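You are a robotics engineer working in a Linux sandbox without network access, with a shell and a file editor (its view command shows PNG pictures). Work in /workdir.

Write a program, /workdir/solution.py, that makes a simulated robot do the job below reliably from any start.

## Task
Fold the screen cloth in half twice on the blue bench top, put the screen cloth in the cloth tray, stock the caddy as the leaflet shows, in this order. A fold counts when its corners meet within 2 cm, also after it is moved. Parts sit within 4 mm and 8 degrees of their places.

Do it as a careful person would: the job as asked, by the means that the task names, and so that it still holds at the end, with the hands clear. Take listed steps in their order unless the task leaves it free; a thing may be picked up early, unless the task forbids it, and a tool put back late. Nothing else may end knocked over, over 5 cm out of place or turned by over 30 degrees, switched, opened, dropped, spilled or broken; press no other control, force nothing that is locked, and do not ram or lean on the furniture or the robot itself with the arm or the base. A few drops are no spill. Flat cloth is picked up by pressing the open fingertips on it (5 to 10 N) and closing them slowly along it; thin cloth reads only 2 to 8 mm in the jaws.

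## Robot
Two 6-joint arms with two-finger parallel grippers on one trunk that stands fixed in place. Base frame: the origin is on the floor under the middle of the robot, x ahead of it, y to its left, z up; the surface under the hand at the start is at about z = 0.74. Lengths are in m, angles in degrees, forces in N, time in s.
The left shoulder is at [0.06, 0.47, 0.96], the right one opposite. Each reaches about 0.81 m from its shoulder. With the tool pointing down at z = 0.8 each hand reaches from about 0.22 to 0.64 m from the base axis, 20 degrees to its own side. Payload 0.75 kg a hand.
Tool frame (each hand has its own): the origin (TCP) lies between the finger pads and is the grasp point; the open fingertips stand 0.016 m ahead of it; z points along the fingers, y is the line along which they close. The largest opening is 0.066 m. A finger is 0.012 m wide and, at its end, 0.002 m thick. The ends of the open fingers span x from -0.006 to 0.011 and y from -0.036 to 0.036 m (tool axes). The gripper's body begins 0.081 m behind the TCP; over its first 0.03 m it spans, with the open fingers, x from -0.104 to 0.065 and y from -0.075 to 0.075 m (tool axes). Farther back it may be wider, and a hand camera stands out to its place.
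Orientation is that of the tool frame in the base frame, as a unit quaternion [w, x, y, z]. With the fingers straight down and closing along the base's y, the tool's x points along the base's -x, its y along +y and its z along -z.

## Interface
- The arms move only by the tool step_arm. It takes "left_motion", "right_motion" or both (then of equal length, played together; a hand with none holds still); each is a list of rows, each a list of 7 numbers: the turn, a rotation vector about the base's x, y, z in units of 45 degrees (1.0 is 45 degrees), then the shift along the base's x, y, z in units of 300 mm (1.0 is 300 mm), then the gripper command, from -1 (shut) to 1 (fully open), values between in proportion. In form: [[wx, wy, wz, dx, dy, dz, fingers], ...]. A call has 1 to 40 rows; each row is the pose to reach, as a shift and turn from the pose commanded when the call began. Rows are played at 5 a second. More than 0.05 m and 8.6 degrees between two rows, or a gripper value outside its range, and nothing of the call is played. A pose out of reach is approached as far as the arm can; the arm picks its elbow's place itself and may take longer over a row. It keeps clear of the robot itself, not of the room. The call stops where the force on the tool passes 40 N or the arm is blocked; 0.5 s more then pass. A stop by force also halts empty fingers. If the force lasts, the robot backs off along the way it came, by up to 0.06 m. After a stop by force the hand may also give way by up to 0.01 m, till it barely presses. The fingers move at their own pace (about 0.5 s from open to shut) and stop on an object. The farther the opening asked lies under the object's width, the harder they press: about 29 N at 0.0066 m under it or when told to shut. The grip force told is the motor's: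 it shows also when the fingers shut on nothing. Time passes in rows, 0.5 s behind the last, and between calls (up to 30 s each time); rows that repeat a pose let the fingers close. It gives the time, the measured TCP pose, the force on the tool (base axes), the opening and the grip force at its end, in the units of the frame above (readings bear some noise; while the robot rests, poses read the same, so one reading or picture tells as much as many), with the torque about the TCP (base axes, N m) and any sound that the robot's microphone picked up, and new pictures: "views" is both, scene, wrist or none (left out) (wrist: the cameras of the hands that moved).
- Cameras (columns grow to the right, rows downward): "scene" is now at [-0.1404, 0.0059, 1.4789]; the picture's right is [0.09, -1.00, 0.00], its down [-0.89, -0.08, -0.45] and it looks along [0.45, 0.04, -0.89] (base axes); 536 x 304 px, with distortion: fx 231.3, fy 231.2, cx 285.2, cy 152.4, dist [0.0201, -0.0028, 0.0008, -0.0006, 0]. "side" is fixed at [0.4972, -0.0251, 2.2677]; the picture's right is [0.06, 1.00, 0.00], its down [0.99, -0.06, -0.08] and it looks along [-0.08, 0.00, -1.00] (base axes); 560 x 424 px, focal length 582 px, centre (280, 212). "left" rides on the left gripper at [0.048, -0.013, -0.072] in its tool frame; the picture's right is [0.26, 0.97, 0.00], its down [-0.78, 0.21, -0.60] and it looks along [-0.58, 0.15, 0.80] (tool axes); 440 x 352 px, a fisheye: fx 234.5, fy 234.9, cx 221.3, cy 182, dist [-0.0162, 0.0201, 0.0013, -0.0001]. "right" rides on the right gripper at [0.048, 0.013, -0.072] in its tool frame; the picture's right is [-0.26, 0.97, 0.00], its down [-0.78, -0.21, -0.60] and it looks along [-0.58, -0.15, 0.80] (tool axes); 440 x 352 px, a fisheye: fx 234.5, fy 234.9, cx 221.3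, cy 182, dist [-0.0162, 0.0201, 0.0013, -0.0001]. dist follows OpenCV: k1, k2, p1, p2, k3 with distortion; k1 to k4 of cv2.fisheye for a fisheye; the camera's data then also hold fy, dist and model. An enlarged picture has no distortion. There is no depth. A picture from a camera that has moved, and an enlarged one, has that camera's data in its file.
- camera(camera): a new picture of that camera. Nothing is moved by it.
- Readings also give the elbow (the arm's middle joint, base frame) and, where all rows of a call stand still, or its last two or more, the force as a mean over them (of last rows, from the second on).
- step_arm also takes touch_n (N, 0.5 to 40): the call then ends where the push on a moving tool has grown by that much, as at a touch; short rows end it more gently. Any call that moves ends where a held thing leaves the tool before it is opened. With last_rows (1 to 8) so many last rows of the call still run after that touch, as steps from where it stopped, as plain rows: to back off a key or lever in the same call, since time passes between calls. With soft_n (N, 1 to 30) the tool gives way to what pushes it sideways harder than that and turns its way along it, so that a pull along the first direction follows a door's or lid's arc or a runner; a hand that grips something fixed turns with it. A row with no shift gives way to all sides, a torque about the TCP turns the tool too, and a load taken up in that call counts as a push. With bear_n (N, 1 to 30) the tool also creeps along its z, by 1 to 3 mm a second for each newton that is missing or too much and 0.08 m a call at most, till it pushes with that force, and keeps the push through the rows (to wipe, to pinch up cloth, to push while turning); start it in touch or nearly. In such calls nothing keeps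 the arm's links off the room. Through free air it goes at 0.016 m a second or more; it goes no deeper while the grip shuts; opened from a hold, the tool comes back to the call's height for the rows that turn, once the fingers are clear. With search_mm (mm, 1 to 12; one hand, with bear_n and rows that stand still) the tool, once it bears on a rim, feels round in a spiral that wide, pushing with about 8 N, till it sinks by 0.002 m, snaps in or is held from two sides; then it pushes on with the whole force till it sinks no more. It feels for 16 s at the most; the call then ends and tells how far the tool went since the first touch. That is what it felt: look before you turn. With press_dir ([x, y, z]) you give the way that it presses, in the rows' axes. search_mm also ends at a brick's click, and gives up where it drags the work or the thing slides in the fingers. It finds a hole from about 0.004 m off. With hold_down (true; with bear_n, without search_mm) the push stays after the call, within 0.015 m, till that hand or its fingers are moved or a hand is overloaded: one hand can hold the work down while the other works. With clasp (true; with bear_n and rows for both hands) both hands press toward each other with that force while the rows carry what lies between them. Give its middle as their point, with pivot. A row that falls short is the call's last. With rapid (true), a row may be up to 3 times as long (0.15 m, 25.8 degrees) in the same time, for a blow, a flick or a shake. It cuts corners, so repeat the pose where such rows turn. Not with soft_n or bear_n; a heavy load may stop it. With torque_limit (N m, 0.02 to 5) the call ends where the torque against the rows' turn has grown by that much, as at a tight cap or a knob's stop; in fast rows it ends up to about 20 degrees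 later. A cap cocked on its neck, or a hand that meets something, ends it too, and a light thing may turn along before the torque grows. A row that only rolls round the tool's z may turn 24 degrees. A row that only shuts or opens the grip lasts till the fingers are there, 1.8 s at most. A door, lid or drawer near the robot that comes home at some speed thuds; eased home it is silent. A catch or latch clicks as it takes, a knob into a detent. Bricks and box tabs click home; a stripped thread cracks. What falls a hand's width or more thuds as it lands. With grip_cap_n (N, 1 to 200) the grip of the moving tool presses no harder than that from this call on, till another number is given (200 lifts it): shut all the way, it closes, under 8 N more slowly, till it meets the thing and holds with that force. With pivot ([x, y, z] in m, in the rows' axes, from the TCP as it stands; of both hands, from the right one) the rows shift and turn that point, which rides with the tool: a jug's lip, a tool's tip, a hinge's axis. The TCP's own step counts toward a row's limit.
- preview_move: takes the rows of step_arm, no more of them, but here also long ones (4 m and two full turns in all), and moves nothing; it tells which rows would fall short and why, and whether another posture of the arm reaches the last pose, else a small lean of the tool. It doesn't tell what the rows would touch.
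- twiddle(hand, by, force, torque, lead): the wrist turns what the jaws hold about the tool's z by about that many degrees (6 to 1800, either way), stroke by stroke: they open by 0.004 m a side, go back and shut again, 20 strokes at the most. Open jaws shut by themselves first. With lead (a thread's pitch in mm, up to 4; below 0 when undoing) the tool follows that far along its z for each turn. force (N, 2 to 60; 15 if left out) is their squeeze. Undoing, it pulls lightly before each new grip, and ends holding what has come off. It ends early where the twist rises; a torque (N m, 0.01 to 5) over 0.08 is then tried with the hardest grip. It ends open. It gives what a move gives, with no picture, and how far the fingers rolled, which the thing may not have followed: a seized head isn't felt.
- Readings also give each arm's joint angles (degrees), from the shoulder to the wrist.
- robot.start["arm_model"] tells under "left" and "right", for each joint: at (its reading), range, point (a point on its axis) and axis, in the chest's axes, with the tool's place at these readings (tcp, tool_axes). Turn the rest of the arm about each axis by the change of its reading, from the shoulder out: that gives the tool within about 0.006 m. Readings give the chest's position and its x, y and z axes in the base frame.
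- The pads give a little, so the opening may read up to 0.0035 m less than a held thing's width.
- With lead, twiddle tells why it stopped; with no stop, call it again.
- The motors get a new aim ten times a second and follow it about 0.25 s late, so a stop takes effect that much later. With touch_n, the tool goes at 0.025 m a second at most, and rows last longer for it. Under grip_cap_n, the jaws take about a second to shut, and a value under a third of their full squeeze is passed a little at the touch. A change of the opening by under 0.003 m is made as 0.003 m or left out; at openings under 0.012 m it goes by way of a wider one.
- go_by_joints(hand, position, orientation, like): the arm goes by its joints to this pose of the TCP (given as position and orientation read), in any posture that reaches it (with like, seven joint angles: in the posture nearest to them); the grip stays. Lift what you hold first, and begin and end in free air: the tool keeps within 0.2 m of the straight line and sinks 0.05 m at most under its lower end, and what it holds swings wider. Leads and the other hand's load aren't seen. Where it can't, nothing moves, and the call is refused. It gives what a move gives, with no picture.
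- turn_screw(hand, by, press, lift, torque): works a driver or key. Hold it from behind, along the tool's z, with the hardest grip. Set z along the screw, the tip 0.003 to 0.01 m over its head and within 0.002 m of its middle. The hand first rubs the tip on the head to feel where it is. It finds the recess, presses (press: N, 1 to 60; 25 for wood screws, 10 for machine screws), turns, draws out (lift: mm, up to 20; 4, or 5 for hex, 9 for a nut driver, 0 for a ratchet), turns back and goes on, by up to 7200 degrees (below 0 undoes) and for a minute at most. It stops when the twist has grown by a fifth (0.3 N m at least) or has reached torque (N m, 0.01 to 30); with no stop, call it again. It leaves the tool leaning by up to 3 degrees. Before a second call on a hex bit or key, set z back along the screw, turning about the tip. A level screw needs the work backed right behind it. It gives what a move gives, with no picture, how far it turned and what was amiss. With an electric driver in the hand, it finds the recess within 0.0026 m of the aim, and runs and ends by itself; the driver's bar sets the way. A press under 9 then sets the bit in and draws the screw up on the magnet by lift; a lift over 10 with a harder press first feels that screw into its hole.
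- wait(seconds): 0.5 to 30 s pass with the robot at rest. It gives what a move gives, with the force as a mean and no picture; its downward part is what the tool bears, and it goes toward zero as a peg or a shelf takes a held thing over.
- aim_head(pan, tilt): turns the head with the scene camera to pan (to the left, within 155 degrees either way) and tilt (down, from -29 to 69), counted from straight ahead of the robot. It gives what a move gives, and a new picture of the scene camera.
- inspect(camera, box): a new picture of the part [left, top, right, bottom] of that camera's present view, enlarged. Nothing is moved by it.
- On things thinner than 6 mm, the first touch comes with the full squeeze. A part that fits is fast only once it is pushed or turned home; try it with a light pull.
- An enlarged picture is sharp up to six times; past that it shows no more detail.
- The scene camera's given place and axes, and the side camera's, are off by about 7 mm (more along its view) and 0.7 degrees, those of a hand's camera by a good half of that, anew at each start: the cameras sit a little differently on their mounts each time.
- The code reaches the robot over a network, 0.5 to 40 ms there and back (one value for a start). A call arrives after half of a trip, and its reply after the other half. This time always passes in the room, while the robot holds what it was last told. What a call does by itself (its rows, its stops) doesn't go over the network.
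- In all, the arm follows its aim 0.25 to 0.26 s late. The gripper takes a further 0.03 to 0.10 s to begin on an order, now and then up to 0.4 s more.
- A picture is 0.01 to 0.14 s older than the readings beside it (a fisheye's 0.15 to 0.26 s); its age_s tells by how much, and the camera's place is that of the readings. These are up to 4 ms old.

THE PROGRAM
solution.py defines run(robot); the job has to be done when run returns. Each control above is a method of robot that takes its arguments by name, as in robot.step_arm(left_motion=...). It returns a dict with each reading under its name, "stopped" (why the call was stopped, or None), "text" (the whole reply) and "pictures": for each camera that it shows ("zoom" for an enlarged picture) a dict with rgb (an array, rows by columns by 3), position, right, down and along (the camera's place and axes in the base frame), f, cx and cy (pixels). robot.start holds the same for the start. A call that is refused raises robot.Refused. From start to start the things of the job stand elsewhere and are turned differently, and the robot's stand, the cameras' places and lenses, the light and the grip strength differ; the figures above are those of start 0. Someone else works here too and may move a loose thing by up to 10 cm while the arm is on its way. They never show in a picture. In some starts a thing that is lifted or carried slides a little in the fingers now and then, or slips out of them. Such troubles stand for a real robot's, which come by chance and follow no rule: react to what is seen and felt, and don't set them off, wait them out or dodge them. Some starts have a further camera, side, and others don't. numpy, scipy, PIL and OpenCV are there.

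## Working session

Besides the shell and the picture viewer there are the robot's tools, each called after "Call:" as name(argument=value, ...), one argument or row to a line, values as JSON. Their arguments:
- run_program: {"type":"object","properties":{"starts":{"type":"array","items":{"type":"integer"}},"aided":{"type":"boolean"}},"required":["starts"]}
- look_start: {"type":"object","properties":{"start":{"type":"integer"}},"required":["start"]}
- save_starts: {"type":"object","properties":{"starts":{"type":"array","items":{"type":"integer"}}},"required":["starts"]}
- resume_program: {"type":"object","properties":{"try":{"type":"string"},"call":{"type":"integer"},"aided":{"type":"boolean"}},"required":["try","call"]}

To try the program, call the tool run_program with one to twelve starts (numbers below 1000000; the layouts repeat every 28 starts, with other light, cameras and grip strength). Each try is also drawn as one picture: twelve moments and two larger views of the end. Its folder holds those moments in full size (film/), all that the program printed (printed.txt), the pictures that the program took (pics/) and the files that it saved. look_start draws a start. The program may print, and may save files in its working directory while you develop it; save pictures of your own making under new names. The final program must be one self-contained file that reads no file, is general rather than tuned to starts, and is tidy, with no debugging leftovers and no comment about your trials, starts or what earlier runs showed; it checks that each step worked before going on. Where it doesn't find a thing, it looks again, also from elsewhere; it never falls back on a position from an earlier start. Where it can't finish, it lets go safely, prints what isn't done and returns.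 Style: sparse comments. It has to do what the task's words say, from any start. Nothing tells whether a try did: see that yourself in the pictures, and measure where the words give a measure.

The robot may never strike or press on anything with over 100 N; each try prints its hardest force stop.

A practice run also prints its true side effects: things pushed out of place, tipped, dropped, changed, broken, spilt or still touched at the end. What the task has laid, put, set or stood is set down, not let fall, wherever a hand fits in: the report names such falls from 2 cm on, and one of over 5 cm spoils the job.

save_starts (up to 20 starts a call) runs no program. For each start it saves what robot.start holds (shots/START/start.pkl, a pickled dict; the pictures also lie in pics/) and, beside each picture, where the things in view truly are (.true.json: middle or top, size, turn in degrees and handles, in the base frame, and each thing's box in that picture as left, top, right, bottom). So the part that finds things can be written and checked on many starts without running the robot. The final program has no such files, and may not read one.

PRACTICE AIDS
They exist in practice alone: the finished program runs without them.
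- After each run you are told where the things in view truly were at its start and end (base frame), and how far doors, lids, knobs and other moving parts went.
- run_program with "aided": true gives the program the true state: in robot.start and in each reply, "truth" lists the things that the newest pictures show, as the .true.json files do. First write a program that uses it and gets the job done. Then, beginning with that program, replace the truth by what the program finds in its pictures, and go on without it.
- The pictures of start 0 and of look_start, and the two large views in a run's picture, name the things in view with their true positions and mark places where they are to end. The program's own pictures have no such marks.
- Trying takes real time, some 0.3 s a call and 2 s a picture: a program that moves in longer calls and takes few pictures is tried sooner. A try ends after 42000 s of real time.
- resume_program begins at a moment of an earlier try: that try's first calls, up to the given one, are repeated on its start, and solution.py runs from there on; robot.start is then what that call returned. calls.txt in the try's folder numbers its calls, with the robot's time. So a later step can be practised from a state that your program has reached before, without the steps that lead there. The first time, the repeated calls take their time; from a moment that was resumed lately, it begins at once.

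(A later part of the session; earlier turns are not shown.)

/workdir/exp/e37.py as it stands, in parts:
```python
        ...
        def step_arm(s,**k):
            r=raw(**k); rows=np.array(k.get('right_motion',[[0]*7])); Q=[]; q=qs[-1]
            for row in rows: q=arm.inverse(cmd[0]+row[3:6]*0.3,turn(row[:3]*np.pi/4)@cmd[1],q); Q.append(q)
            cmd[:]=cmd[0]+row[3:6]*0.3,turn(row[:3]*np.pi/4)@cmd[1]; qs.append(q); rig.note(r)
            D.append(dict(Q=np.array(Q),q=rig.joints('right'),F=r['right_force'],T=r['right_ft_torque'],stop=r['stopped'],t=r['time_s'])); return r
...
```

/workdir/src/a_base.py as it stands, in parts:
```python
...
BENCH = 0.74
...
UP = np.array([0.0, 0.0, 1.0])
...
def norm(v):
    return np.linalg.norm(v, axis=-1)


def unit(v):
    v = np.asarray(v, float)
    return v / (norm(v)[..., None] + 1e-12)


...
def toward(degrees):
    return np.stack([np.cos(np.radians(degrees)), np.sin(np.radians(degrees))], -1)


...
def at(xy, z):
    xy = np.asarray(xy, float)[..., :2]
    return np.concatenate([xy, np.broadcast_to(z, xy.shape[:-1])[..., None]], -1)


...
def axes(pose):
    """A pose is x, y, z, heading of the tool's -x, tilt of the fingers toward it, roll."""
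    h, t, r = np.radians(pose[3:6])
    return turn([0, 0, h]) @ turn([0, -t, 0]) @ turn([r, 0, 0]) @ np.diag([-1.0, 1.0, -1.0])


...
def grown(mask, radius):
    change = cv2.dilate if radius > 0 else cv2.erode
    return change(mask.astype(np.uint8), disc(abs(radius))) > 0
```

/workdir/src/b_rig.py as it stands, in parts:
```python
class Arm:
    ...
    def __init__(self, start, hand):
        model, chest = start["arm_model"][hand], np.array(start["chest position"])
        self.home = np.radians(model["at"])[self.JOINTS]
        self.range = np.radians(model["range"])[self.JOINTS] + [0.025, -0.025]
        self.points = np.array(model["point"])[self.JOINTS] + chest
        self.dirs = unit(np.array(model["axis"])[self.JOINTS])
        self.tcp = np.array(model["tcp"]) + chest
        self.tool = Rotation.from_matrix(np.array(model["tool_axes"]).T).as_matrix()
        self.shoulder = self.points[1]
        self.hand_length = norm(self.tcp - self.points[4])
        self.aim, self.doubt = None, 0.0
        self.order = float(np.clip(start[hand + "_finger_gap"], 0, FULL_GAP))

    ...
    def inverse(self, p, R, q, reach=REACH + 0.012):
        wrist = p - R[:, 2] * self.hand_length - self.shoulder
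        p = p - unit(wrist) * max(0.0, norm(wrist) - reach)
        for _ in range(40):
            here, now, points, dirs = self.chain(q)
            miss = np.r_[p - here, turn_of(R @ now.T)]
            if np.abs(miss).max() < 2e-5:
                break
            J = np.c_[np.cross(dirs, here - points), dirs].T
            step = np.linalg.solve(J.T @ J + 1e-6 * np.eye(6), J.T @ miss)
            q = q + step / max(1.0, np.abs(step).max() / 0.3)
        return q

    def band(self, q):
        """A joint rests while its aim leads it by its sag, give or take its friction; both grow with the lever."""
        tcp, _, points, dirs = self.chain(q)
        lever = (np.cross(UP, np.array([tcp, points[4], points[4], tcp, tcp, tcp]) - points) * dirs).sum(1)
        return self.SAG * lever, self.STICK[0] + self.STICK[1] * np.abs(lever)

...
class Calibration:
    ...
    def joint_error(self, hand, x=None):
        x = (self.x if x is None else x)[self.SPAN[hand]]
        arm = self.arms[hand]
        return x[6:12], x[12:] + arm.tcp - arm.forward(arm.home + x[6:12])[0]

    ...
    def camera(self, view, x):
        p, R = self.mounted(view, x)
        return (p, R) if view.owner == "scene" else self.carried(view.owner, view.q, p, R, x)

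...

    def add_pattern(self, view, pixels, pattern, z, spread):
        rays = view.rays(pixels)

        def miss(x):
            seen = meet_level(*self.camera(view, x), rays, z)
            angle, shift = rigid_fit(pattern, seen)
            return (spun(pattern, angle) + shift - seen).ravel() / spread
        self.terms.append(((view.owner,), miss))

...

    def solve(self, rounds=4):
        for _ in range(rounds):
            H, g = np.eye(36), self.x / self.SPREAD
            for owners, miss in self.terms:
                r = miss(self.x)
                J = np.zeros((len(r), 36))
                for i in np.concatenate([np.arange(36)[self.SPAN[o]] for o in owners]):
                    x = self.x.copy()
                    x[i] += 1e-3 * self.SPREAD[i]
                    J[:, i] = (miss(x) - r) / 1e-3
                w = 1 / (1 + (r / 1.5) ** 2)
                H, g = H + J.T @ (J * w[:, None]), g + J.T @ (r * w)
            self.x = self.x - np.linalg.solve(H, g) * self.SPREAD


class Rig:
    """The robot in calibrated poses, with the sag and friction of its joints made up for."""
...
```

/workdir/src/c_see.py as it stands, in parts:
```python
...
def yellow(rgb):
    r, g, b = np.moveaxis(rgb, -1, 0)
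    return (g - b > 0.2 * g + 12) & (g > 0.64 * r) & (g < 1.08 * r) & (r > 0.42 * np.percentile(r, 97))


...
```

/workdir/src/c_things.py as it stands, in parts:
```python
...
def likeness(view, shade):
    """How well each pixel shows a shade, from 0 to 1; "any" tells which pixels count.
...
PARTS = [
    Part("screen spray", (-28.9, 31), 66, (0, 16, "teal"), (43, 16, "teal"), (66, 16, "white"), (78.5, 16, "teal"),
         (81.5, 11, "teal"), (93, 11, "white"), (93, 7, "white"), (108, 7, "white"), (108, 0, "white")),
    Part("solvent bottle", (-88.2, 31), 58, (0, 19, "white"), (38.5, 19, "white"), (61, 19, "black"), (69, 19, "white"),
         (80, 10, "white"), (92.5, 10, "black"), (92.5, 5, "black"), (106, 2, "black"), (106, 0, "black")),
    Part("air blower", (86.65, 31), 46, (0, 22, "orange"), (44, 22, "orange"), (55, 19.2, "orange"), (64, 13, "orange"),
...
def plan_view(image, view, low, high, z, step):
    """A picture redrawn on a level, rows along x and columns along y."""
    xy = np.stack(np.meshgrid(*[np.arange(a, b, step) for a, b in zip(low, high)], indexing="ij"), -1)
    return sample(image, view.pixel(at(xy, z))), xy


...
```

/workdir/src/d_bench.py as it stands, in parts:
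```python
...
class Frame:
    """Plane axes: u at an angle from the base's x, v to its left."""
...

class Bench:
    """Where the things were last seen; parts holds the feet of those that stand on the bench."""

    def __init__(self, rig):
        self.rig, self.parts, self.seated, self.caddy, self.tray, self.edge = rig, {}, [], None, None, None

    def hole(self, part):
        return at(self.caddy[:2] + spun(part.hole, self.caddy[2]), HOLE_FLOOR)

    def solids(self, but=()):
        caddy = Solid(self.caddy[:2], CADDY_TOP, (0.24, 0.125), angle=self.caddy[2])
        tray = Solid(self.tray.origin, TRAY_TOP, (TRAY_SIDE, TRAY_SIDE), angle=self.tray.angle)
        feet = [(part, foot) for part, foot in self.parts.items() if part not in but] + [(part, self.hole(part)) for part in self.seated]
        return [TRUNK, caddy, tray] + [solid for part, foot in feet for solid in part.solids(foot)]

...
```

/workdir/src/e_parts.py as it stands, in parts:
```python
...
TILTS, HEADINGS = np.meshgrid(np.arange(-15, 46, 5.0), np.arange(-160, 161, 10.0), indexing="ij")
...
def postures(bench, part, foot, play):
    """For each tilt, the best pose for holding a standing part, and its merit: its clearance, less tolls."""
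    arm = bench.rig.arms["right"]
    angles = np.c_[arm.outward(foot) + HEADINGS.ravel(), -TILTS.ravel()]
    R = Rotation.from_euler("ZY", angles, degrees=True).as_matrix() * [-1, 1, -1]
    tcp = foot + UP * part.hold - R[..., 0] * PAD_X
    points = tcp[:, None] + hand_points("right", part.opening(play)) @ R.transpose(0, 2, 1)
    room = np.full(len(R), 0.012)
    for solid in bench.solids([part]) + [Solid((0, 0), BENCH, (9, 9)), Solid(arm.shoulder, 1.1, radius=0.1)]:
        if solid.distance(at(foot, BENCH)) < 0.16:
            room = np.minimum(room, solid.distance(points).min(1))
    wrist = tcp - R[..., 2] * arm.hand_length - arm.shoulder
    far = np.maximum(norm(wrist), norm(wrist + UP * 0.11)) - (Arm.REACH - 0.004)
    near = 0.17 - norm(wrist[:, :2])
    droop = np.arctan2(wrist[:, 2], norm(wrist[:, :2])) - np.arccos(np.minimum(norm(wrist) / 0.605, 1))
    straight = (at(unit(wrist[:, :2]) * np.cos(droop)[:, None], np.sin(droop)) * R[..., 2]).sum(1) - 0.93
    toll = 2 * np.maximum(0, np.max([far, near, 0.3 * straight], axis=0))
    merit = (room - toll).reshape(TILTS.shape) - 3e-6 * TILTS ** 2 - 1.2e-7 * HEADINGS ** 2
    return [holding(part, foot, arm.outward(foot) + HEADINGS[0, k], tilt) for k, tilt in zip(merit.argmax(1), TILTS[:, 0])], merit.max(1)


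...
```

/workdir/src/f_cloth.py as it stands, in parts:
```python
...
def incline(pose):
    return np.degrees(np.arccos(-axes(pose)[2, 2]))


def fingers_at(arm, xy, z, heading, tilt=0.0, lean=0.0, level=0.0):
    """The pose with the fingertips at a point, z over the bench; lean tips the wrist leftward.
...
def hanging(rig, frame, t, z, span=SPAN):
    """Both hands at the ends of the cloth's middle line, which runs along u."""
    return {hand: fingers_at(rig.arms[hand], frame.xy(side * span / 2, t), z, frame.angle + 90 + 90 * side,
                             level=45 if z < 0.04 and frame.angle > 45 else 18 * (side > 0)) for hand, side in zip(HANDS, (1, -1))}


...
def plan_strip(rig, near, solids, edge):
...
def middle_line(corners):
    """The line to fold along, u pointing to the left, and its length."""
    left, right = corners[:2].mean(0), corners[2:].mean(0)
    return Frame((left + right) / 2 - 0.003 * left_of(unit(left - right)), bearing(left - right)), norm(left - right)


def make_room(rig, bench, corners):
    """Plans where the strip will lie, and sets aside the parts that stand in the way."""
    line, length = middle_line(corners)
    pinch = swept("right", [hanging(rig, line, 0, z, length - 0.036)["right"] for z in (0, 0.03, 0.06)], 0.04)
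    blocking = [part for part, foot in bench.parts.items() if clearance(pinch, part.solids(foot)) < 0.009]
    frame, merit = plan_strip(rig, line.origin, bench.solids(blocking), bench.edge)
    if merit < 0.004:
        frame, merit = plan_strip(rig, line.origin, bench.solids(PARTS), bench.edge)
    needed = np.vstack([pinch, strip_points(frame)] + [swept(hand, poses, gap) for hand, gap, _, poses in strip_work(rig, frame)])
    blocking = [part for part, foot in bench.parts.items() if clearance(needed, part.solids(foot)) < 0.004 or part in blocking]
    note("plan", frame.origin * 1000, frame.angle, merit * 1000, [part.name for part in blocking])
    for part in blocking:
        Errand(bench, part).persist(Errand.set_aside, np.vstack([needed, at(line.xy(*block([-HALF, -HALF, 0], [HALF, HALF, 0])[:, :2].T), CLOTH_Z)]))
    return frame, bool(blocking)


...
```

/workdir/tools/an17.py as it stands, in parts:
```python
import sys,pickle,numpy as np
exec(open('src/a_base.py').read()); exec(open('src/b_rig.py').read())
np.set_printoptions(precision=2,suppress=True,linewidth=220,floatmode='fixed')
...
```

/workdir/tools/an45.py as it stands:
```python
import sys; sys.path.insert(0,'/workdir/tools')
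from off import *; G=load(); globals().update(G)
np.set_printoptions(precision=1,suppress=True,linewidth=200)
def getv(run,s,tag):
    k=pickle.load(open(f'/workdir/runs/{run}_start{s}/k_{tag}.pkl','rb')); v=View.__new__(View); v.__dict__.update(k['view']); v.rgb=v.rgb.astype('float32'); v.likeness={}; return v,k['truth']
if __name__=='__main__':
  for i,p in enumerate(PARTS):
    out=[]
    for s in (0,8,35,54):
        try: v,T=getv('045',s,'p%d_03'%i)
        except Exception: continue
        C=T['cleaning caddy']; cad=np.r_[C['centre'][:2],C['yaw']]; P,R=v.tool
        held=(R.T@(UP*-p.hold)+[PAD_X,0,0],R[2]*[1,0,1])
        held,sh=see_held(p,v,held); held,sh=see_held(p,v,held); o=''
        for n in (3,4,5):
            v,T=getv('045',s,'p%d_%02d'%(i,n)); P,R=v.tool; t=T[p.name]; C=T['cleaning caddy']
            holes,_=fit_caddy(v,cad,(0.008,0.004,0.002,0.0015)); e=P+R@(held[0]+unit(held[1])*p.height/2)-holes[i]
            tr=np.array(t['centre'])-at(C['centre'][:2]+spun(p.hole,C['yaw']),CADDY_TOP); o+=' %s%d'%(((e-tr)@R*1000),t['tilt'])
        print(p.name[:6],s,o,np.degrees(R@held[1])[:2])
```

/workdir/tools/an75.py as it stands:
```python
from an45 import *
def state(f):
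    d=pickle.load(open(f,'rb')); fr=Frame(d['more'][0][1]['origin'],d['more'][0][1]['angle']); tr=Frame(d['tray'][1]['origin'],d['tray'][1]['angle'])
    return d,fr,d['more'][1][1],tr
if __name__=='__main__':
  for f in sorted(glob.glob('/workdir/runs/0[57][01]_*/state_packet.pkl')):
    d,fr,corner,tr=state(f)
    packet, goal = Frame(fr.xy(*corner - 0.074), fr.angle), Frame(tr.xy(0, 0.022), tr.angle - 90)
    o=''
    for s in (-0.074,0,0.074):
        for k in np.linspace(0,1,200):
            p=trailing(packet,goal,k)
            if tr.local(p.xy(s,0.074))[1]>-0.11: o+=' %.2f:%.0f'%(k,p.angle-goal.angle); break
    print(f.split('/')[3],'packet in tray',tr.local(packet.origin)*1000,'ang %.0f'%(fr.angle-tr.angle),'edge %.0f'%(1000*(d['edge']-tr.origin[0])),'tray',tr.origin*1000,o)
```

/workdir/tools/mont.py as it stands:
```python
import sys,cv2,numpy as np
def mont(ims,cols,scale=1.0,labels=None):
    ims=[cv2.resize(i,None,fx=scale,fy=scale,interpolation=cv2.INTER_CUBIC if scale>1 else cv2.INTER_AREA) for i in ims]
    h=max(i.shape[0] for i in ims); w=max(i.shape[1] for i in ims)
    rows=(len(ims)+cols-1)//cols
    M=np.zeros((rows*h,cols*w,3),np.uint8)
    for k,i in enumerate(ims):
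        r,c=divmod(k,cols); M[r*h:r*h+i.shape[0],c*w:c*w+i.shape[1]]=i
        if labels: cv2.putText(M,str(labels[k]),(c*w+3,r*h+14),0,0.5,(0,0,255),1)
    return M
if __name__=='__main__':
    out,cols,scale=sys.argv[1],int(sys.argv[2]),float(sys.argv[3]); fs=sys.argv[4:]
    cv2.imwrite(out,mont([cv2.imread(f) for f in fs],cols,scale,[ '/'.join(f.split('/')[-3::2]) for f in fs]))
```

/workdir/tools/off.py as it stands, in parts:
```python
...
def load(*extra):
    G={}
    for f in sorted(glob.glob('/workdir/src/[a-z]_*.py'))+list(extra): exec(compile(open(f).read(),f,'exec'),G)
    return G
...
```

```bash
cd /workdir && cat runs/066_start75/log.txt | sed "s/  */ /g" | cut -c1-150; cat exp/e45.py; cat runs/068_start75/log.txt | sed "s/  */ /g" | cut -c1-150; ls runs/070_start90 | grep -E "s_(09|10)"
```

```text
N pressed #4 [0.3 0.7] 4.9 27.0 [-0.6, 0.1, 8.6]
N stroked #6 16.0 [ 8.3 -0. ] 5.2 10.7 [-6.3, 5.0, 11.1]
C tray #10 (3 3 2) (7 -1 5) (-8 1 14) max 18 top 23 c3 (99 69 4) 
N pressed #15 [-0.7 0.9] 5.1 21.3 [-1.7, -0.9, 12.5]
N stroked #17 11.0 [2.4 1.4] 4.9 11.6 [-12.7, 7.3, 11.4]
STOP call 19 stopped in row 4 (left hand): the held thing left the tool; the commanded pose is now the measured one
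SIDEWAYS=0.002; TAP=(0.009,0.012); CURVE=(0.07,0.09)
def tl(rig,f):
    Q=tc(rig)[[3,0,1,2]]; return f.local(world(rig)(Q))
def nudge(rig, frame, edge, t, by, floor, force=4, lean=3, inside=0.009):
    gap=by+inside+0.002; s=edge-inside+gap/2
    P=lambda z: across(rig,frame,s,t,floor+z,lean)
    go(rig,{'left':P(0.05)},{'left':gap})
    touch_down(rig,{'left':P(0.004)},gap,force)
    p=tip_of(rig.pose('left')); note('pressed',(frame.local(p)-[s,t])*1000,(p[2]-BENCH-floor)*1000,rig.gap('left')*1000,rig.reading['left_force']); rig.wrist('left')
    rig.push({'left':[[0,0,0,*frame.u*(by/2*k+0.003*min(1,3*k)),0,gap-by*k] for k in np.r_[np.linspace(1/6,1,6),1]]})
    q=tip_of(rig.pose('left')); note('stroked',by*1000,(frame.local(q)-frame.local(p))*1000,(q[2]-BENCH-floor)*1000,rig.gap('left')*1000,rig.reading['left_force']); rig.wrist('left')
    go(rig, {"left": raised(rig.pose("left"), 0.05)}, pace=0.012)
def run(robot):
    rig,bench,goal=restore(robot,'tray')
    for k in range(2):
        L=tl(rig,goal); by=min(0.016,L[:3,0].max()-L[3,0]-0.004)
        if by<0.005: break
        nudge(rig,goal,L[3,0],L[3,1]-0.018,by,0.004,**ARGS)
        go(rig, {"left": across(rig, goal, 0.07, 0.06, 0.09)}, {"left": 0.04}, rest=2); rig.wrist('left'); note('cloth',goal,'tray')
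N pressed #3 [0.6 0.2] 7.2 37.2 [2.1, -0.6, 6.2]
C hold #5 (3 3 2) (7 -2 8) (-27 -8 6) max 35 top 28 c3 (77 76 4) [48. 51.4] 2.6
C mid #8 (3 3 2) (8 -1 7) (-28 -10 22) max 40 top 38 c3 (79 74 4) 2.6
C down #10 (3 3 2) (7 -2 7) (-19 -10 12) max 28 top 29 c3 (80 75 4) [59.8 48.2] 2.6
C tray #15 (3 3 2) (8 -2 4) (1 -4 14) max 15 top 27 c3 (80 75 4) 
s_091l.png
s_092z.png
s_099z.png
s_105z.png
s_107l.png
s_108z.png
```

```bash
cd /workdir && ls runs/070_start88 | grep -vE "^(s_|k_)"; sed -n 54,63p runs/070_start88/calls.txt | cut -c1-250; cd tools; cat > an76.py <<'E'
from an75 import *
for s in (88,92,85,86,91):
    d,fr,corner,tr=state('/workdir/runs/070_start%d/state_packet.pkl'%s)
    print(s,np.degrees(d['x'][12:18]),np.degrees(d['x'][27:33]),d['x'][33:]*1000)
rb=Rb(4); rig=Rig(rb); rig.calibration.x=state('/workdir/runs/070_start88/state_packet.pkl')[0]['x']
C=np.array([[0.545,0.316],[0.249,0.301],[0.268,0.004],[0.566,0.028]])
line,length=middle_line(C); p=hanging(rig,line,0,0.001,length-0.036)['right']; print(p*[1000,1000,1000,1,1,1],incline(p))
arm=rig.arms['right']; off,sh=rig.calibration.joint_error('right'); q=arm.inverse(p[:3]-sh,axes(p),np.radians([35,50,40,0,70,0]))-off; print(np.degrees(q),np.degrees(arm.range).T,np.degrees(arm.band(q)))
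E
python3 an76.py
```

```text
calls.txt
film
film.png
log.txt
pics
printed.txt
solution.py
state_packet.pkl
state_tray.pkl
54 93.8 s inspect
55 95.3 s step_arm
56 96.2 s step_arm
57 96.9 s step_arm
58 97.7 s step_arm
59 100.7 s step_arm
60 101.4 s step_arm
61 102.1 s step_arm
62 105.8 s step_arm
63 107.3 s step_arm
88 [ 0.   0.4 -0.1 -1.3  1.8  2.2] [-0.   0.5 -1.   1.2 -3.6 -3.8] [-3.4  4.5  3.6]
92 [ 0.2  0.1 -0.1 -1.6 -1.2  1. ] [-1.2 -0.2 -0.7  3.9  3.5 -0.7] [-1.7 -0.2  5.9]
85 [ 0.7  0.3 -0.5 -2.7 -4.6  2.4] [ 0.4  0.1 -0.1 -0.8 -0.1 -3. ] [ 2.1  4.7 -1.5]
86 [ 0.1 -0.2  0.5  0.   0.2  2.2] [-1.5 -0.5 -0.1  4.   0.6  0. ] [ 0.3 -0.3  0.4]
91 [ 0.4  0.  -0.3 -2.7  1.  -0.1] [-1.  -0.3 -0.4  3.1 -0.4 -2. ] [-5.5  2.4  3.8]
[418.8  32.9 758.5  93.9  15.    0. ] 14.999999999999996
[ 50.8  68.4  34.1   9.8  70.9 -42.6] [[-173.6 -102.6    3.4 -173.6 -103.6 -173.6]
 [ 173.6   68.6  176.6  173.6  124.6  173.6]] [[ 0.  -1.8 -0.4  0.1 -0.   0. ]
 [ 0.2  1.4  0.5  0.2  0.2  0.2]]
```

```bash
cd /workdir && grep -E "^(P|N ---|N plan|N gap|STOP|SHORT)" runs/070_start92/log.txt | sed "s/  */ /g" | cut -c1-130 | head -36; grep -B4 -A3 -E "^STOP" runs/070_start91/log.txt | sed "s/  */ /g" | cut -c1-130; cd tools; cat > an77.py <<'E'
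from an75 import *
rig=Rig(Rb(4)); arm=rig.arms['right']
for r,z,t in ((0.6,0,0),(0.62,0,0),(0.66,0,0),(0.7,0,0),(0.74,0,0),(0.7,0.03,0),(0.6,0.1,0)):
    p=fingers_at(arm,arm.shoulder[:2]+toward(50)*r,z,50); q=arm.inverse(p[:3],axes(p),np.radians([35,50,40,0,70,0]))
    w=p[:3]-axes(p)[:,2]*arm.hand_length-arm.shoulder; d=norm(w)
    print(r,z,incline(p).round(1),np.degrees(q),d.round(3),(np.degrees(q[1]+np.arcsin(w[2]/d)+np.arccos(d/0.605))).round(1))
E
python3 an77.py
```

```text
N plan #34 [422. 108.7] 5.8 19.3 ['solvent bottle']
N --- #34 solvent bottle [46.5 0. ] 12.0 12.0
P stand #36 [-1.6 -1.3 0. ] 0.64 
P down #38 [ 2.2 -0.1 2.6] 0.76 
N gap #40 36.0 19.0
STOP call 41 stopped in row 4 (right hand): the held thing left the tool; the commanded pose is now the measured one
P trouble #41 an arm was held up on its way true [-187.5 81.4] z-29 t0
N --- #47 solvent bottle [47. 0.] 12.0 12.0
P stand #49 [-1.3 -1. 0. ] 0.66 
P down #51 [-0.1 0.8 1.1] 0.74 
N gap #52 35.7 18.3
P held #54 [-0.8 -0.9 -0.3] [-0.3 0.5] 58 66 59 48 48 54 42 34 23 true [-261.5 -99.6] z96 t1
N plan #61 [430. 118.7] 12.2 19.2 []
N --- #141 screen spray [ 4.9 15. ] 11.3 11.3
P stand #143 [-1.6 -1.2 0. ] 0.85 
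P down #145 [ 0.1 -0.1 2.4] 0.74 
N gap #147 29.8 19.4
P held #149 [ 0.5 -0.5 0.6] [-0.2 -0.5] 47 46 43 43 44 41 37 31 19 true [2.5 1.6] z89 t0
P slid #151 [-0.1 0.3 0.1] 0.44 true [-0.5 -2.4] z6 t0
P over #151 [-1.2 -2.1 7. ] true [-0.5 -2.4] z6 t0
P slid #153 [0.2 0.2 0. ] 0.42 true [ 0.5 -0.4] z5 t1
P over #153 [1.1 0.2 7. ] true [ 0.5 -0.4] z5 t1
P slid #155 [0. 0. 0.1] 0.43 true [-2.5 -1.4] z1 t1
P over #155 [-2.5 -0.9 2.9] true [-2.5 -1.4] z1 t1
P in #156 [-0.9 -0.9 -1.4] [-2.4, -1.9, 3.6] 
P slid #157 [ 0.1 -0.3 0.2] 0.36 true [-1.5 -1.4] z-9 t1
P seat #158 [-0.5 -0.7 -0. ] [0.6, -0.3, 5.9] 
P left #161 [-1.3 0.1 2.2] 0.44 0.58 true [-1.5 -0.4] z-24 t0
N --- #161 solvent bottle [36.1 45. ] 5.9 5.5
SHORT call 162 ch, approached as far as the arm can: row 9 (row 9: the arm can't take that pose from this posture; short by 0.019 
P trouble #162 an arm was held up on its way true [-267.5 -100.6] z-29 t0
N --- #168 solvent bottle [36.2 45. ] 5.9 5.5
SHORT call 169 , approached as far as the arm can: row 14 (row 14: the arm can't take that pose from this posture; short by 0.007 
P trouble #169 an arm was held up on its way true [-267.5 -100.6] z-29 t0
N --- #175 solvent bottle [36.2 45. ] 5.9 5.5
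SHORT call 176 , approached as far as the arm can: row 14 (row 14: the arm can't take that pose from this posture; short by 0.008 
P stand #131 [-1.5 0.1 0. ] 0.73 
N others #131 0.73/2 0.81/2 0.81/2 0.39/55 0.69/5 0.74/1 0.49/3
P down #133 [ 0.7 -1.6 -1.1] 0.68 
N gap #134 35.9 18.5
STOP call 135 stopped in row 5 (right hand): the held thing left the tool; the commanded pose is now the measured one
P trouble #135 an arm was held up on its way true [-286.8 -12.5] z-29 t0
N parts #141 caddy 0.18 [-0. 2.] 0.77/0 0.70/1 0.82/1 0.75/1 0.60/4 0.78/2 0.49/4
N --- #141 solvent bottle [35.7 0. ] 12.0 11.9
0.6 0 6.0 [50.  62.8 44.5 -0.  66.8 -0. ] 0.58 78.7
0.62 0 12.0 [50.  62.3 46.  -0.  59.8 -0. ] 0.578 78.7
0.66 0 22.5 [50.  64.1 44.4 -0.  49.  -0. ] 0.58 78.7
0.7 0 34.5 [50.  66.4 43.8 -0.  35.4 -0. ] 0.582 78.7
0.74 0 51.0 [50.  69.7 45.1 -0.  14.2 -0. ] 0.58 78.7
0.7 0.03 34.5 [50.  63.  44.5 -0.  38.  -0. ] 0.58 78.7
0.6 0.1 9.0 [50.  51.8 46.7 -0.  72.5 -0. ] 0.577 78.7
```

```bash
cd /workdir/tools; cat > an78.py <<'E'
from an75 import *
import json
for n in range(28):
    T={}
    for f in glob.glob(f'/workdir/shots/{n}/pics/*.true.json'):
        j=json.load(open(f)); 
        for t in (j if isinstance(j,list) else j.get('things',j.get('truth'))): T[t['name']]=t
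    l=T.get('leaflet'); b=T['blue bench top']['top']
    print(n,b[:2],l and (l['centre'],l.get('size'),l['yaw']),[ (k,np.round(t.get('centre',t.get('top'))[:2],2).tolist()) for k,t in T.items() if k not in [p.name for p in PARTS]+['leaflet','screen cloth','blue bench top','cleaning caddy','cloth tray','cloth tray inside'] and 'red ' not in k] if n<2 else '')
E
python3 an78.py | cut -c1-260; cd ../runs; python3 ../tools/mont.py /tmp/m.png 3 1.0 070_start88/s_0{54,71,92}z.png 070_start91/s_0{40,55}z.png 070_start91/s_{0,1}[012]?z.png 2>&1 | tail -1; ls 070_start88/s_0[0-3]*
```

```text
0 [0.585, 0.025] None []
1 [0.585, 0.025] None []
2 [0.585, -0.025] ([0.816, -0.284, 0.873], [0.42, 0.193, 0.265], -89.0) 
3 [0.585, -0.025] ([0.792, -0.257, 0.873], [0.42, 0.193, 0.265], -87.0) 
4 [0.535, 0.125] ([0.702, -0.089, 0.873], [0.42, 0.193, 0.265], -78.0) 
5 [0.635, -0.025] None 
6 [0.585, 0.075] None 
7 [0.535, -0.025] None 
8 [0.585, 0.075] None 
9 [0.585, 0.025] None 
10 [0.585, 0.075] None 
11 [0.535, 0.175] None 
12 [0.535, 0.125] ([0.711, -0.136, 0.873], [0.42, 0.193, 0.265], -91.0) 
13 [0.535, 0.125] None 
14 [0.535, 0.125] None 
15 [0.585, 0.025] ([0.766, -0.265, 0.873], [0.42, 0.193, 0.265], -90.0) 
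16 [0.585, 0.075] ([0.752, -0.184, 0.873], [0.42, 0.193, 0.265], -83.0) 
17 [0.535, 0.025] None 
18 [0.585, 0.075] ([0.784, -0.17, 0.873], [0.42, 0.193, 0.265], -87.0) 
19 [0.585, 0.075] None 
20 [0.535, 0.025] ([0.695, -0.257, 0.873], [0.42, 0.193, 0.265], -85.0) 
21 [0.535, 0.175] None 
22 [0.585, -0.025] None 
23 [0.585, 0.075] None 
24 [0.585, 0.075] None 
25 [0.535, 0.025] ([0.746, -0.27, 0.873], [0.42, 0.193, 0.265], -92.0) 
26 [0.635, 0.025] None 
27 [0.535, 0.025] ([0.713, -0.184, 0.873], [0.42, 0.193, 0.265], -84.0) 
070_start88/s_004z.png
070_start88/s_006r.png
070_start88/s_008r.png
070_start88/s_010r.png
070_start88/s_012r.png
070_start88/s_014z.png
070_start88/s_016z.png
070_start88/s_018l.png
070_start88/s_020l.png
070_start88/s_022l.png
070_start88/s_024l.png
070_start88/s_026z.png
070_start88/s_027z.png
070_start88/s_029z.png
070_start88/s_031r.png
070_start88/s_034z.png
070_start88/s_036r.png
070_start88/s_038r.png
```

```bash
cd /workdir/tools; cat > an79.py <<'E'
from an75 import *
ims=[]
for n in (4,11,12,13,14,20,21,27):
    rig=Rig(Rb(n)); v=rig.whole
    plan,xy=plan_view(v.rgb,v,(0.17,-0.5),(0.9,0.5),BENCH,0.0025)
    im=np.ascontiguousarray(plan.astype(np.uint8)[::-1,::-1])
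    for x in (0.6,0.7): cv2.line(im,(0,len(im)-int((x-.17)/.0025)),(400,len(im)-int((x-.17)/.0025)),(255,0,0),1)
    cv2.line(im,(200,0),(200,400),(255,0,0),1); cv2.putText(im,str(n),(5,20),0,0.6,(255,0,0),2); ims.append(im)
cv2.imwrite('/tmp/m.png',np.vstack([np.hstack(ims[i:i+4]) for i in (0,4)])[...,::-1])
E
python3 an79.py
```

```text
(no output)
```

View /tmp/m.png

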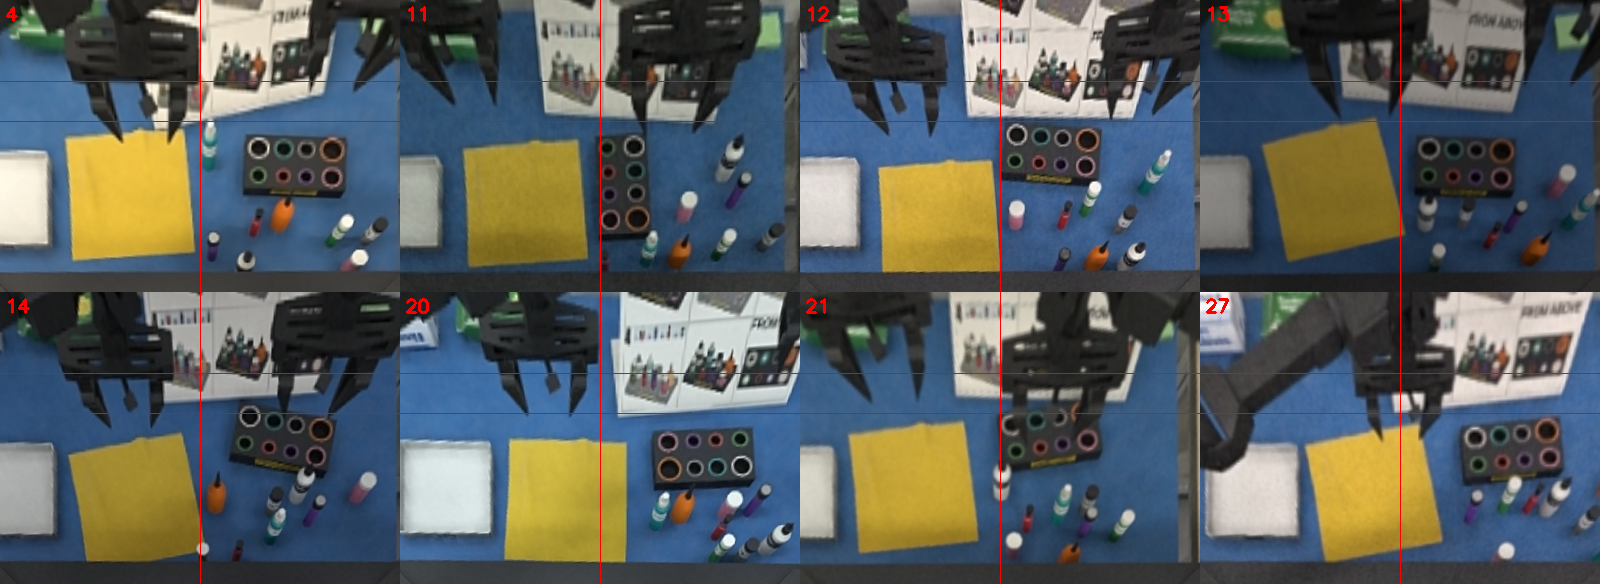

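```bash
cd /workdir && cat > /tmp/e.py <<'E'
def run(robot):
    f=open('log.txt','w',buffering=1)
    for k in range(8):
        r=robot.step_arm(right_motion=[[0,0,0,0,0,0.012/0.3,-1]],views='wrist')
        t=[t for t in r['truth'] if t['name']=='solvent bottle']
        print(k,r['stopped'],r['right_position'],r['right_finger_gap'],r['right_grip_force'],r['right_force'],t and (t[0]['centre'],t[0]['tilt']),file=f)
E
cp /tmp/e.py solution.py
```

```text
(no output)
```

Call:
resume_program(
  try="070_start92",
  call=40,
  aided=true,
)

```text
start 92: the program ran to its end; ended at 71 s after 8 calls; force stops 0; side effects: cs solvent is still touched; picture: runs/071_start92/film.png
truly, at the start (base frame, m): screen cloth middle [0.482, 0.098, 0.741], its own corners [[0.336, 0.251, 0.741], [0.329, -0.047, 0.741], [0.627, -0.049, 0.742], [0.632, 0.239, 0.741]], 99% lying open; blue bench top top [0.585, 0.075, 0.74], turned -90.0 degrees; cloth tray inside top [0.435, 0.41, 0.744], turned -90.0 degrees; cleaning caddy middle [0.576, -0.251, 0.754], turned -91.0 degrees; solvent bottle middle [0.423, -0.086, 0.793], turned 175.0 degrees; screen spray middle [0.421, -0.44, 0.794], turned -120.0 degrees; finger cot tube middle [0.366, -0.113, 0.775], turned -18.0 degrees; air blower middle [0.34, -0.398, 0.794], turned -88.0 degrees; swab tube middle [0.439, -0.245, 0.783], turned -105.0 degrees; lens brush middle [0.369, -0.183, 0.78], turned 39.0 degrees; inspection torch middle [0.273, -0.37, 0.782], turned 85.0 degrees; sticker tub middle [0.3, -0.183, 0.769], turned -180.0 degrees
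truly, at the end (base frame, m): screen cloth middle [0.482, 0.098, 0.741], its own corners [[0.336, 0.251, 0.741], [0.329, -0.047, 0.741], [0.627, -0.049, 0.742], [0.632, 0.239, 0.741]], 99% lying open; blue bench top top [0.585, 0.075, 0.74], turned -90.0 degrees; cloth tray inside top [0.435, 0.41, 0.744], turned -90.0 degrees; cleaning caddy middle [0.576, -0.251, 0.754], turned -91.0 degrees; solvent bottle middle [0.428, -0.085, 0.878], turned 172.0 degrees; screen spray middle [0.421, -0.44, 0.794], turned -120.0 degrees; finger cot tube middle [0.366, -0.113, 0.775], turned -18.0 degrees; air blower middle [0.34, -0.398, 0.794], turned -88.0 degrees; swab tube middle [0.439, -0.245, 0.783], turned -105.0 degrees; lens brush middle [0.369, -0.183, 0.78], turned 39.0 degrees; inspection torch middle [0.273, -0.37, 0.782], turned 85.0 degrees; sticker tub middle [0.3, -0.183, 0.769], turned -180.0 degrees; cloth tray middle [0.435, 0.41, 0.752], turned -90.0 degrees; leaflet middle [0.784, -0.128, 0.873], turned -96.0 degrees
```

```bash
cd /workdir && cat runs/071_*/log.txt
```

```text
0 None [0.428, -0.074, 0.8054] 0.0364 20.1 [1.5, 1.2, -6.6] ([0.425, -0.088, 0.794], 0)
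1 None [0.4282, -0.0743, 0.8166] 0.0357 18.3 [-0.8, -1.1, -8.0] ([0.425, -0.088, 0.805], 0)
2 None [0.4295, -0.0733, 0.8304] 0.0357 18.2 [-2.2, -1.7, -7.3] ([0.426, -0.087, 0.819], 0)
3 None [0.4297, -0.0724, 0.8409] 0.0357 17.8 [-1.8, -1.4, -7.6] ([0.426, -0.086, 0.829], 0)
4 None [0.4299, -0.0721, 0.8532] 0.0357 18.0 [-1.0, -1.1, -8.7] ([0.426, -0.086, 0.842], 0)
5 None [0.4302, -0.0717, 0.865] 0.0357 18.4 [-1.9, -1.2, -7.7] ([0.427, -0.086, 0.853], 0)
6 None [0.4313, -0.0704, 0.8769] 0.0357 17.9 [-1.0, -1.3, -7.7] ([0.428, -0.085, 0.866], 0)
7 None [0.4317, -0.0704, 0.8894] 0.0357 17.7 [-1.8, -1.4, -7.8] ([0.428, -0.085, 0.878], 0)
```

```bash
cd /workdir && cat > solution.py <<'E'
def run(robot):
    f=open('log.txt','w',buffering=1)
    r=robot.start
    print(r['text'],file=f)
    r=robot.camera(camera='right'); print([t for t in r['truth'] if t['name']=='solvent bottle'],file=f)
    r=robot.inspect(camera='scene',box=[200,60,460,240]); print([t for t in r['truth'] if t['name']=='solvent bottle'],file=f)
E
```

```text
(no output)
```

Call:
resume_program(
  try="070_start92",
  call=41,
  aided=true,
)

```text
start 92: the program ran to its end; ended at 69 s after 2 calls; force stops 0; side effects: cs solvent is still touched; picture: runs/072_start92/film.png
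truly, at the start (base frame, m): screen cloth middle [0.482, 0.098, 0.741], its own corners [[0.336, 0.251, 0.741], [0.329, -0.047, 0.741], [0.627, -0.049, 0.742], [0.632, 0.239, 0.741]], 99% lying open; blue bench top top [0.585, 0.075, 0.74], turned -90.0 degrees; cloth tray inside top [0.435, 0.41, 0.744], turned -90.0 degrees; cleaning caddy middle [0.576, -0.251, 0.754], turned -91.0 degrees; solvent bottle middle [0.423, -0.086, 0.793], turned 175.0 degrees; screen spray middle [0.421, -0.44, 0.794], turned -120.0 degrees; finger cot tube middle [0.366, -0.113, 0.775], turned -18.0 degrees; air blower middle [0.34, -0.398, 0.794], turned -88.0 degrees; swab tube middle [0.439, -0.245, 0.783], turned -105.0 degrees; lens brush middle [0.369, -0.183, 0.78], turned 39.0 degrees; inspection torch middle [0.273, -0.37, 0.782], turned 85.0 degrees; sticker tub middle [0.3, -0.183, 0.769], turned -180.0 degrees
truly, at the end (base frame, m): screen cloth middle [0.482, 0.098, 0.741], its own corners [[0.336, 0.251, 0.741], [0.329, -0.047, 0.741], [0.627, -0.049, 0.742], [0.632, 0.239, 0.741]], 99% lying open; blue bench top top [0.585, 0.075, 0.74], turned -90.0 degrees; cloth tray inside top [0.435, 0.41, 0.744], turned -90.0 degrees; cleaning caddy middle [0.576, -0.251, 0.754], turned -91.0 degrees; solvent bottle middle [0.346, -0.266, 0.913], turned 164.0 degrees; screen spray middle [0.421, -0.44, 0.794], turned -120.0 degrees; finger cot tube middle [0.366, -0.113, 0.775], turned -18.0 degrees; air blower middle [0.34, -0.398, 0.794], turned -88.0 degrees; swab tube middle [0.439, -0.245, 0.783], turned -105.0 degrees; lens brush middle [0.369, -0.183, 0.78], turned 39.0 degrees; inspection torch middle [0.273, -0.37, 0.782], turned 85.0 degrees; sticker tub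 middle [0.3, -0.183, 0.769], turned -180.0 degrees; cloth tray middle [0.435, 0.41, 0.752], turned -90.0 degrees
```

```bash
cd /workdir && cut -c1-600 runs/072_*/log.txt; sed -n 38,44p runs/070_start92/calls.txt
```

```text
time_s: 69.1
left_position: [0.3501, 0.5216, 1.0402]
left_orientation: [0.0, -0.001, 1.0, 0.002]
left_force: [-2.2, -0.9, 0.2]
left_mean force: [-1.82, -0.61, -0.38]
left_ft_torque: [0.05, -0.05, 0.01]
left_finger_gap: 0.066
left_grip_force: 0.1
left_joint angles: [-10.0, -12.0, 0.0, 107.0, -0.2, 85.1, -9.9]
left_elbow: [0.056, 0.4689, 1.2661]
right_position: [0.3523, -0.2557, 0.9191]
right_orientation: [0.035, -0.33, 0.943, -0.02]
right_force: [5.9, 5.4, -3.4]
right_mean force: [7.27, 6.76, -2.48]
right_ft_torque: [0.22, -0.17, 0.02]
right_finger_gap: 0.036
right_grip_force: 19.9
right_joint angles: [38.2, 4.8, 0.0, 112.1, -4.0, 60.2, 1.4]
right_elbow: [0.126, -0.418, 1.254]
right joints allow a turn about the tool's z of: [170.0, -170.0]
chest position: [-0.0, 0.0001, 0.9601]
chest axes: [[1.0, 0.0, 0.0], [0.0, 1.0, 0.0], [0.0, 0.0, 1.0]]
head pan, tilt: [0.0, 50.0]
[{'name': 'solvent bottle', 'centre': [0.346, -0.266, 0.913], 'size': [0.038, 0.038, 0.106], 'yaw': 164.0, 'tilt': 2, 'foot_top_z': [0.86, 0.967]}]
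[{'name': 'solvent bottle', 'centre': [0.346, -0.266, 0.913], 'size': [0.038, 0.038, 0.106], 'yaw': 164.0, 'tilt': 2, 'foot_top_z': [0.86, 0.967]}]
38 62.3 s camera
39 63.4 s step_arm
40 65.5 s step_arm
41 67.6 s step_arm
42 68.9 s step_arm
43 70.0 s step_arm
44 74.2 s step_arm
```

```bash
cd /workdir && python3 - <<'E'
s=open('src/b_rig.py').read()
s=s.replace("self.shoulder = self.points[1]\n","self.shoulder = self.points[1].copy()\n")
s=s.replace("wrist = p - R[:, 2] * self.hand_length - self.shoulder\n","wrist = p - R[:, 2] * self.hand_length - self.points[1]\n")
s=s.replace('''            self.x = self.x - np.linalg.solve(H, g) * self.SPREAD
''','''            self.x = self.x - np.linalg.solve(H, g) * self.SPREAD
        for hand, arm in self.arms.items():
            arm.shoulder = arm.points[1] + self.joint_error(hand)[1]
''')
import re
i=s.index("    def add_pattern"); j=s.index("    def solve")
s=s[:i]+s[j:]
open('src/b_rig.py','w').write(s)

s=open('src/e_parts.py').read()
i=s.index("    wrist = tcp - R[..., 2]"); j=s.index("    merit = (room - toll)")
s=s[:i]+'''    toll = np.zeros(len(R))
    for lift in (0, 0.11):
        wrist = tcp + UP * lift - R[..., 2] * arm.hand_length - arm.shoulder
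        out = unit(wrist[:, :2])
        droop = np.arctan2(wrist[:, 2], norm(wrist[:, :2])) - np.arccos(np.minimum(norm(wrist) / 0.605, 1))
        forward = (R[:, :2, 2] * out).sum(1)
        straight, bent_up = forward * np.cos(droop) + R[:, 2, 2] * np.sin(droop), R[:, 2, 2] * np.cos(droop) - forward * np.sin(droop)
        toll = np.max([toll, norm(wrist) - Arm.REACH + 0.004, 0.17 - norm(wrist[:, :2]), 0.3 * (straight - 0.94), 0.1 * (bent_up + 0.1)], axis=0)
'''+s[j:].replace("(room - toll)","(room - 2 * toll)")
open('src/e_parts.py','w').write(s)

s=open('src/d_bench.py').read()
s=s.replace('''class Bench:
''','''class Backdrop:
    """The large things at the back of the bench, which lean away from their outline in a scene picture."""

    def __init__(self, view):
        free = likeness(view, "bench") + yellow(view.rgb)
        plan, xy = plan_view(free.astype(np.float32), view, (0.56, -0.2), (0.8, 0.2), BENCH, 0.004)
        self.outline = cKDTree(np.vstack([xy[grown(grown(plan < 0.1, -8), 8)], [9, 9]]))

    def distance(self, points):
        return self.outline.query(points[..., :2], distance_upper_bound=0.1)[0] + 0.5 * (points[..., 2] - BENCH) - 0.006


class Bench:
''')
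open('src/d_bench.py','w').write(s)

s=open('src/f_cloth.py').read()
s=s.replace('''    frame, merit = plan_strip(rig, line.origin, bench.solids(blocking), bench.edge)
    if merit < 0.004:
        frame, merit = plan_strip(rig, line.origin, bench.solids(PARTS), bench.edge)''','''    backdrop = [Backdrop(rig.whole)]
    frame, merit = plan_strip(rig, line.origin, bench.solids(blocking) + backdrop, bench.edge)
    if merit < 0.004:
        frame, merit = plan_strip(rig, line.origin, bench.solids(PARTS) + backdrop, bench.edge)''')
open('src/f_cloth.py','w').write(s)
E
cd tools; cat > an80.py <<'E'
from an75 import *
import json
def TT(n):
    T={}
    for f in glob.glob(f'/workdir/shots/{n}/pics/*.true.json'):
        j=json.load(open(f))
        for t in (j if isinstance(j,list) else j.get('things',j.get('truth'))): T[t['name']]=t
    return T
def setup(n):
    T=TT(n); rig=Rig(Rb(n)); b=Bench(rig); c=T['cleaning caddy']; b.caddy=np.r_[c['centre'][:2],c['yaw']]
    bt=T['blue bench top']['top']; b.tray=Frame([bt[0]-0.15,bt[1]+0.335],0); b.edge=bt[0]-0.35
    b.parts={p:at(T[p.name]['centre'],BENCH) for p in PARTS if p.name in T}
    C=np.array(T['screen cloth']['own_corners'])[[3,0,1,2],:2]
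    return rig,b,C,T
if __name__=='__main__':
  for n in range(28):
    rig,b,C,T=setup(n); o=''
    for p,f in b.parts.items():
        (poses,here),(_,there)=postures(b,p,f,0.018),postures(b,p,b.hole(p),0.008)
        row=(np.minimum(here,there)+0.3*(here+there)).argmax(); m=min(here[row],there[row])
        if m<0.004: o+=' %s t%d %.0f/%.0f'%(p.name[:6],TILTS[row,0],here[row]*1000,there[row]*1000)
        b.seated.append(p)
    print(n,len(b.parts),o)
E
python3 an80.py; grep -h "N tray" ../runs/070*/log.txt
```

```text
0 8 
1 8 
2 8 
3 8 
4 8 
5 8 
6 8 
7 8 
8 8 
9 8 
10 8 
11 8 
12 8  solven t30 8/2
13 8 
14 8 
15 8 
16 8 
17 8 
18 8 
19 8 
20 8 
21 8  solven t40 7/2
22 8 
23 8 
24 8 
25 8 
26 8  lens b t35 8/-3
27 8 
N tray #27 [-0. -1.] 0.23600000000000007
N tray #27 [ 0. -2.] 0.23600000000000007
N tray #27 [-0.  1.] 0.23600000000000007
N tray #27 [ 0. -1.] 0.23600000000000007
N tray #27 [-1. -0.] 0.28200000000000014
N tray #27 [ 0. -3.] 0.23600000000000007
N tray #27 [-0. -1.] 0.23600000000000007
N tray #27 [-1. -0.] 0.23600000000000007
```

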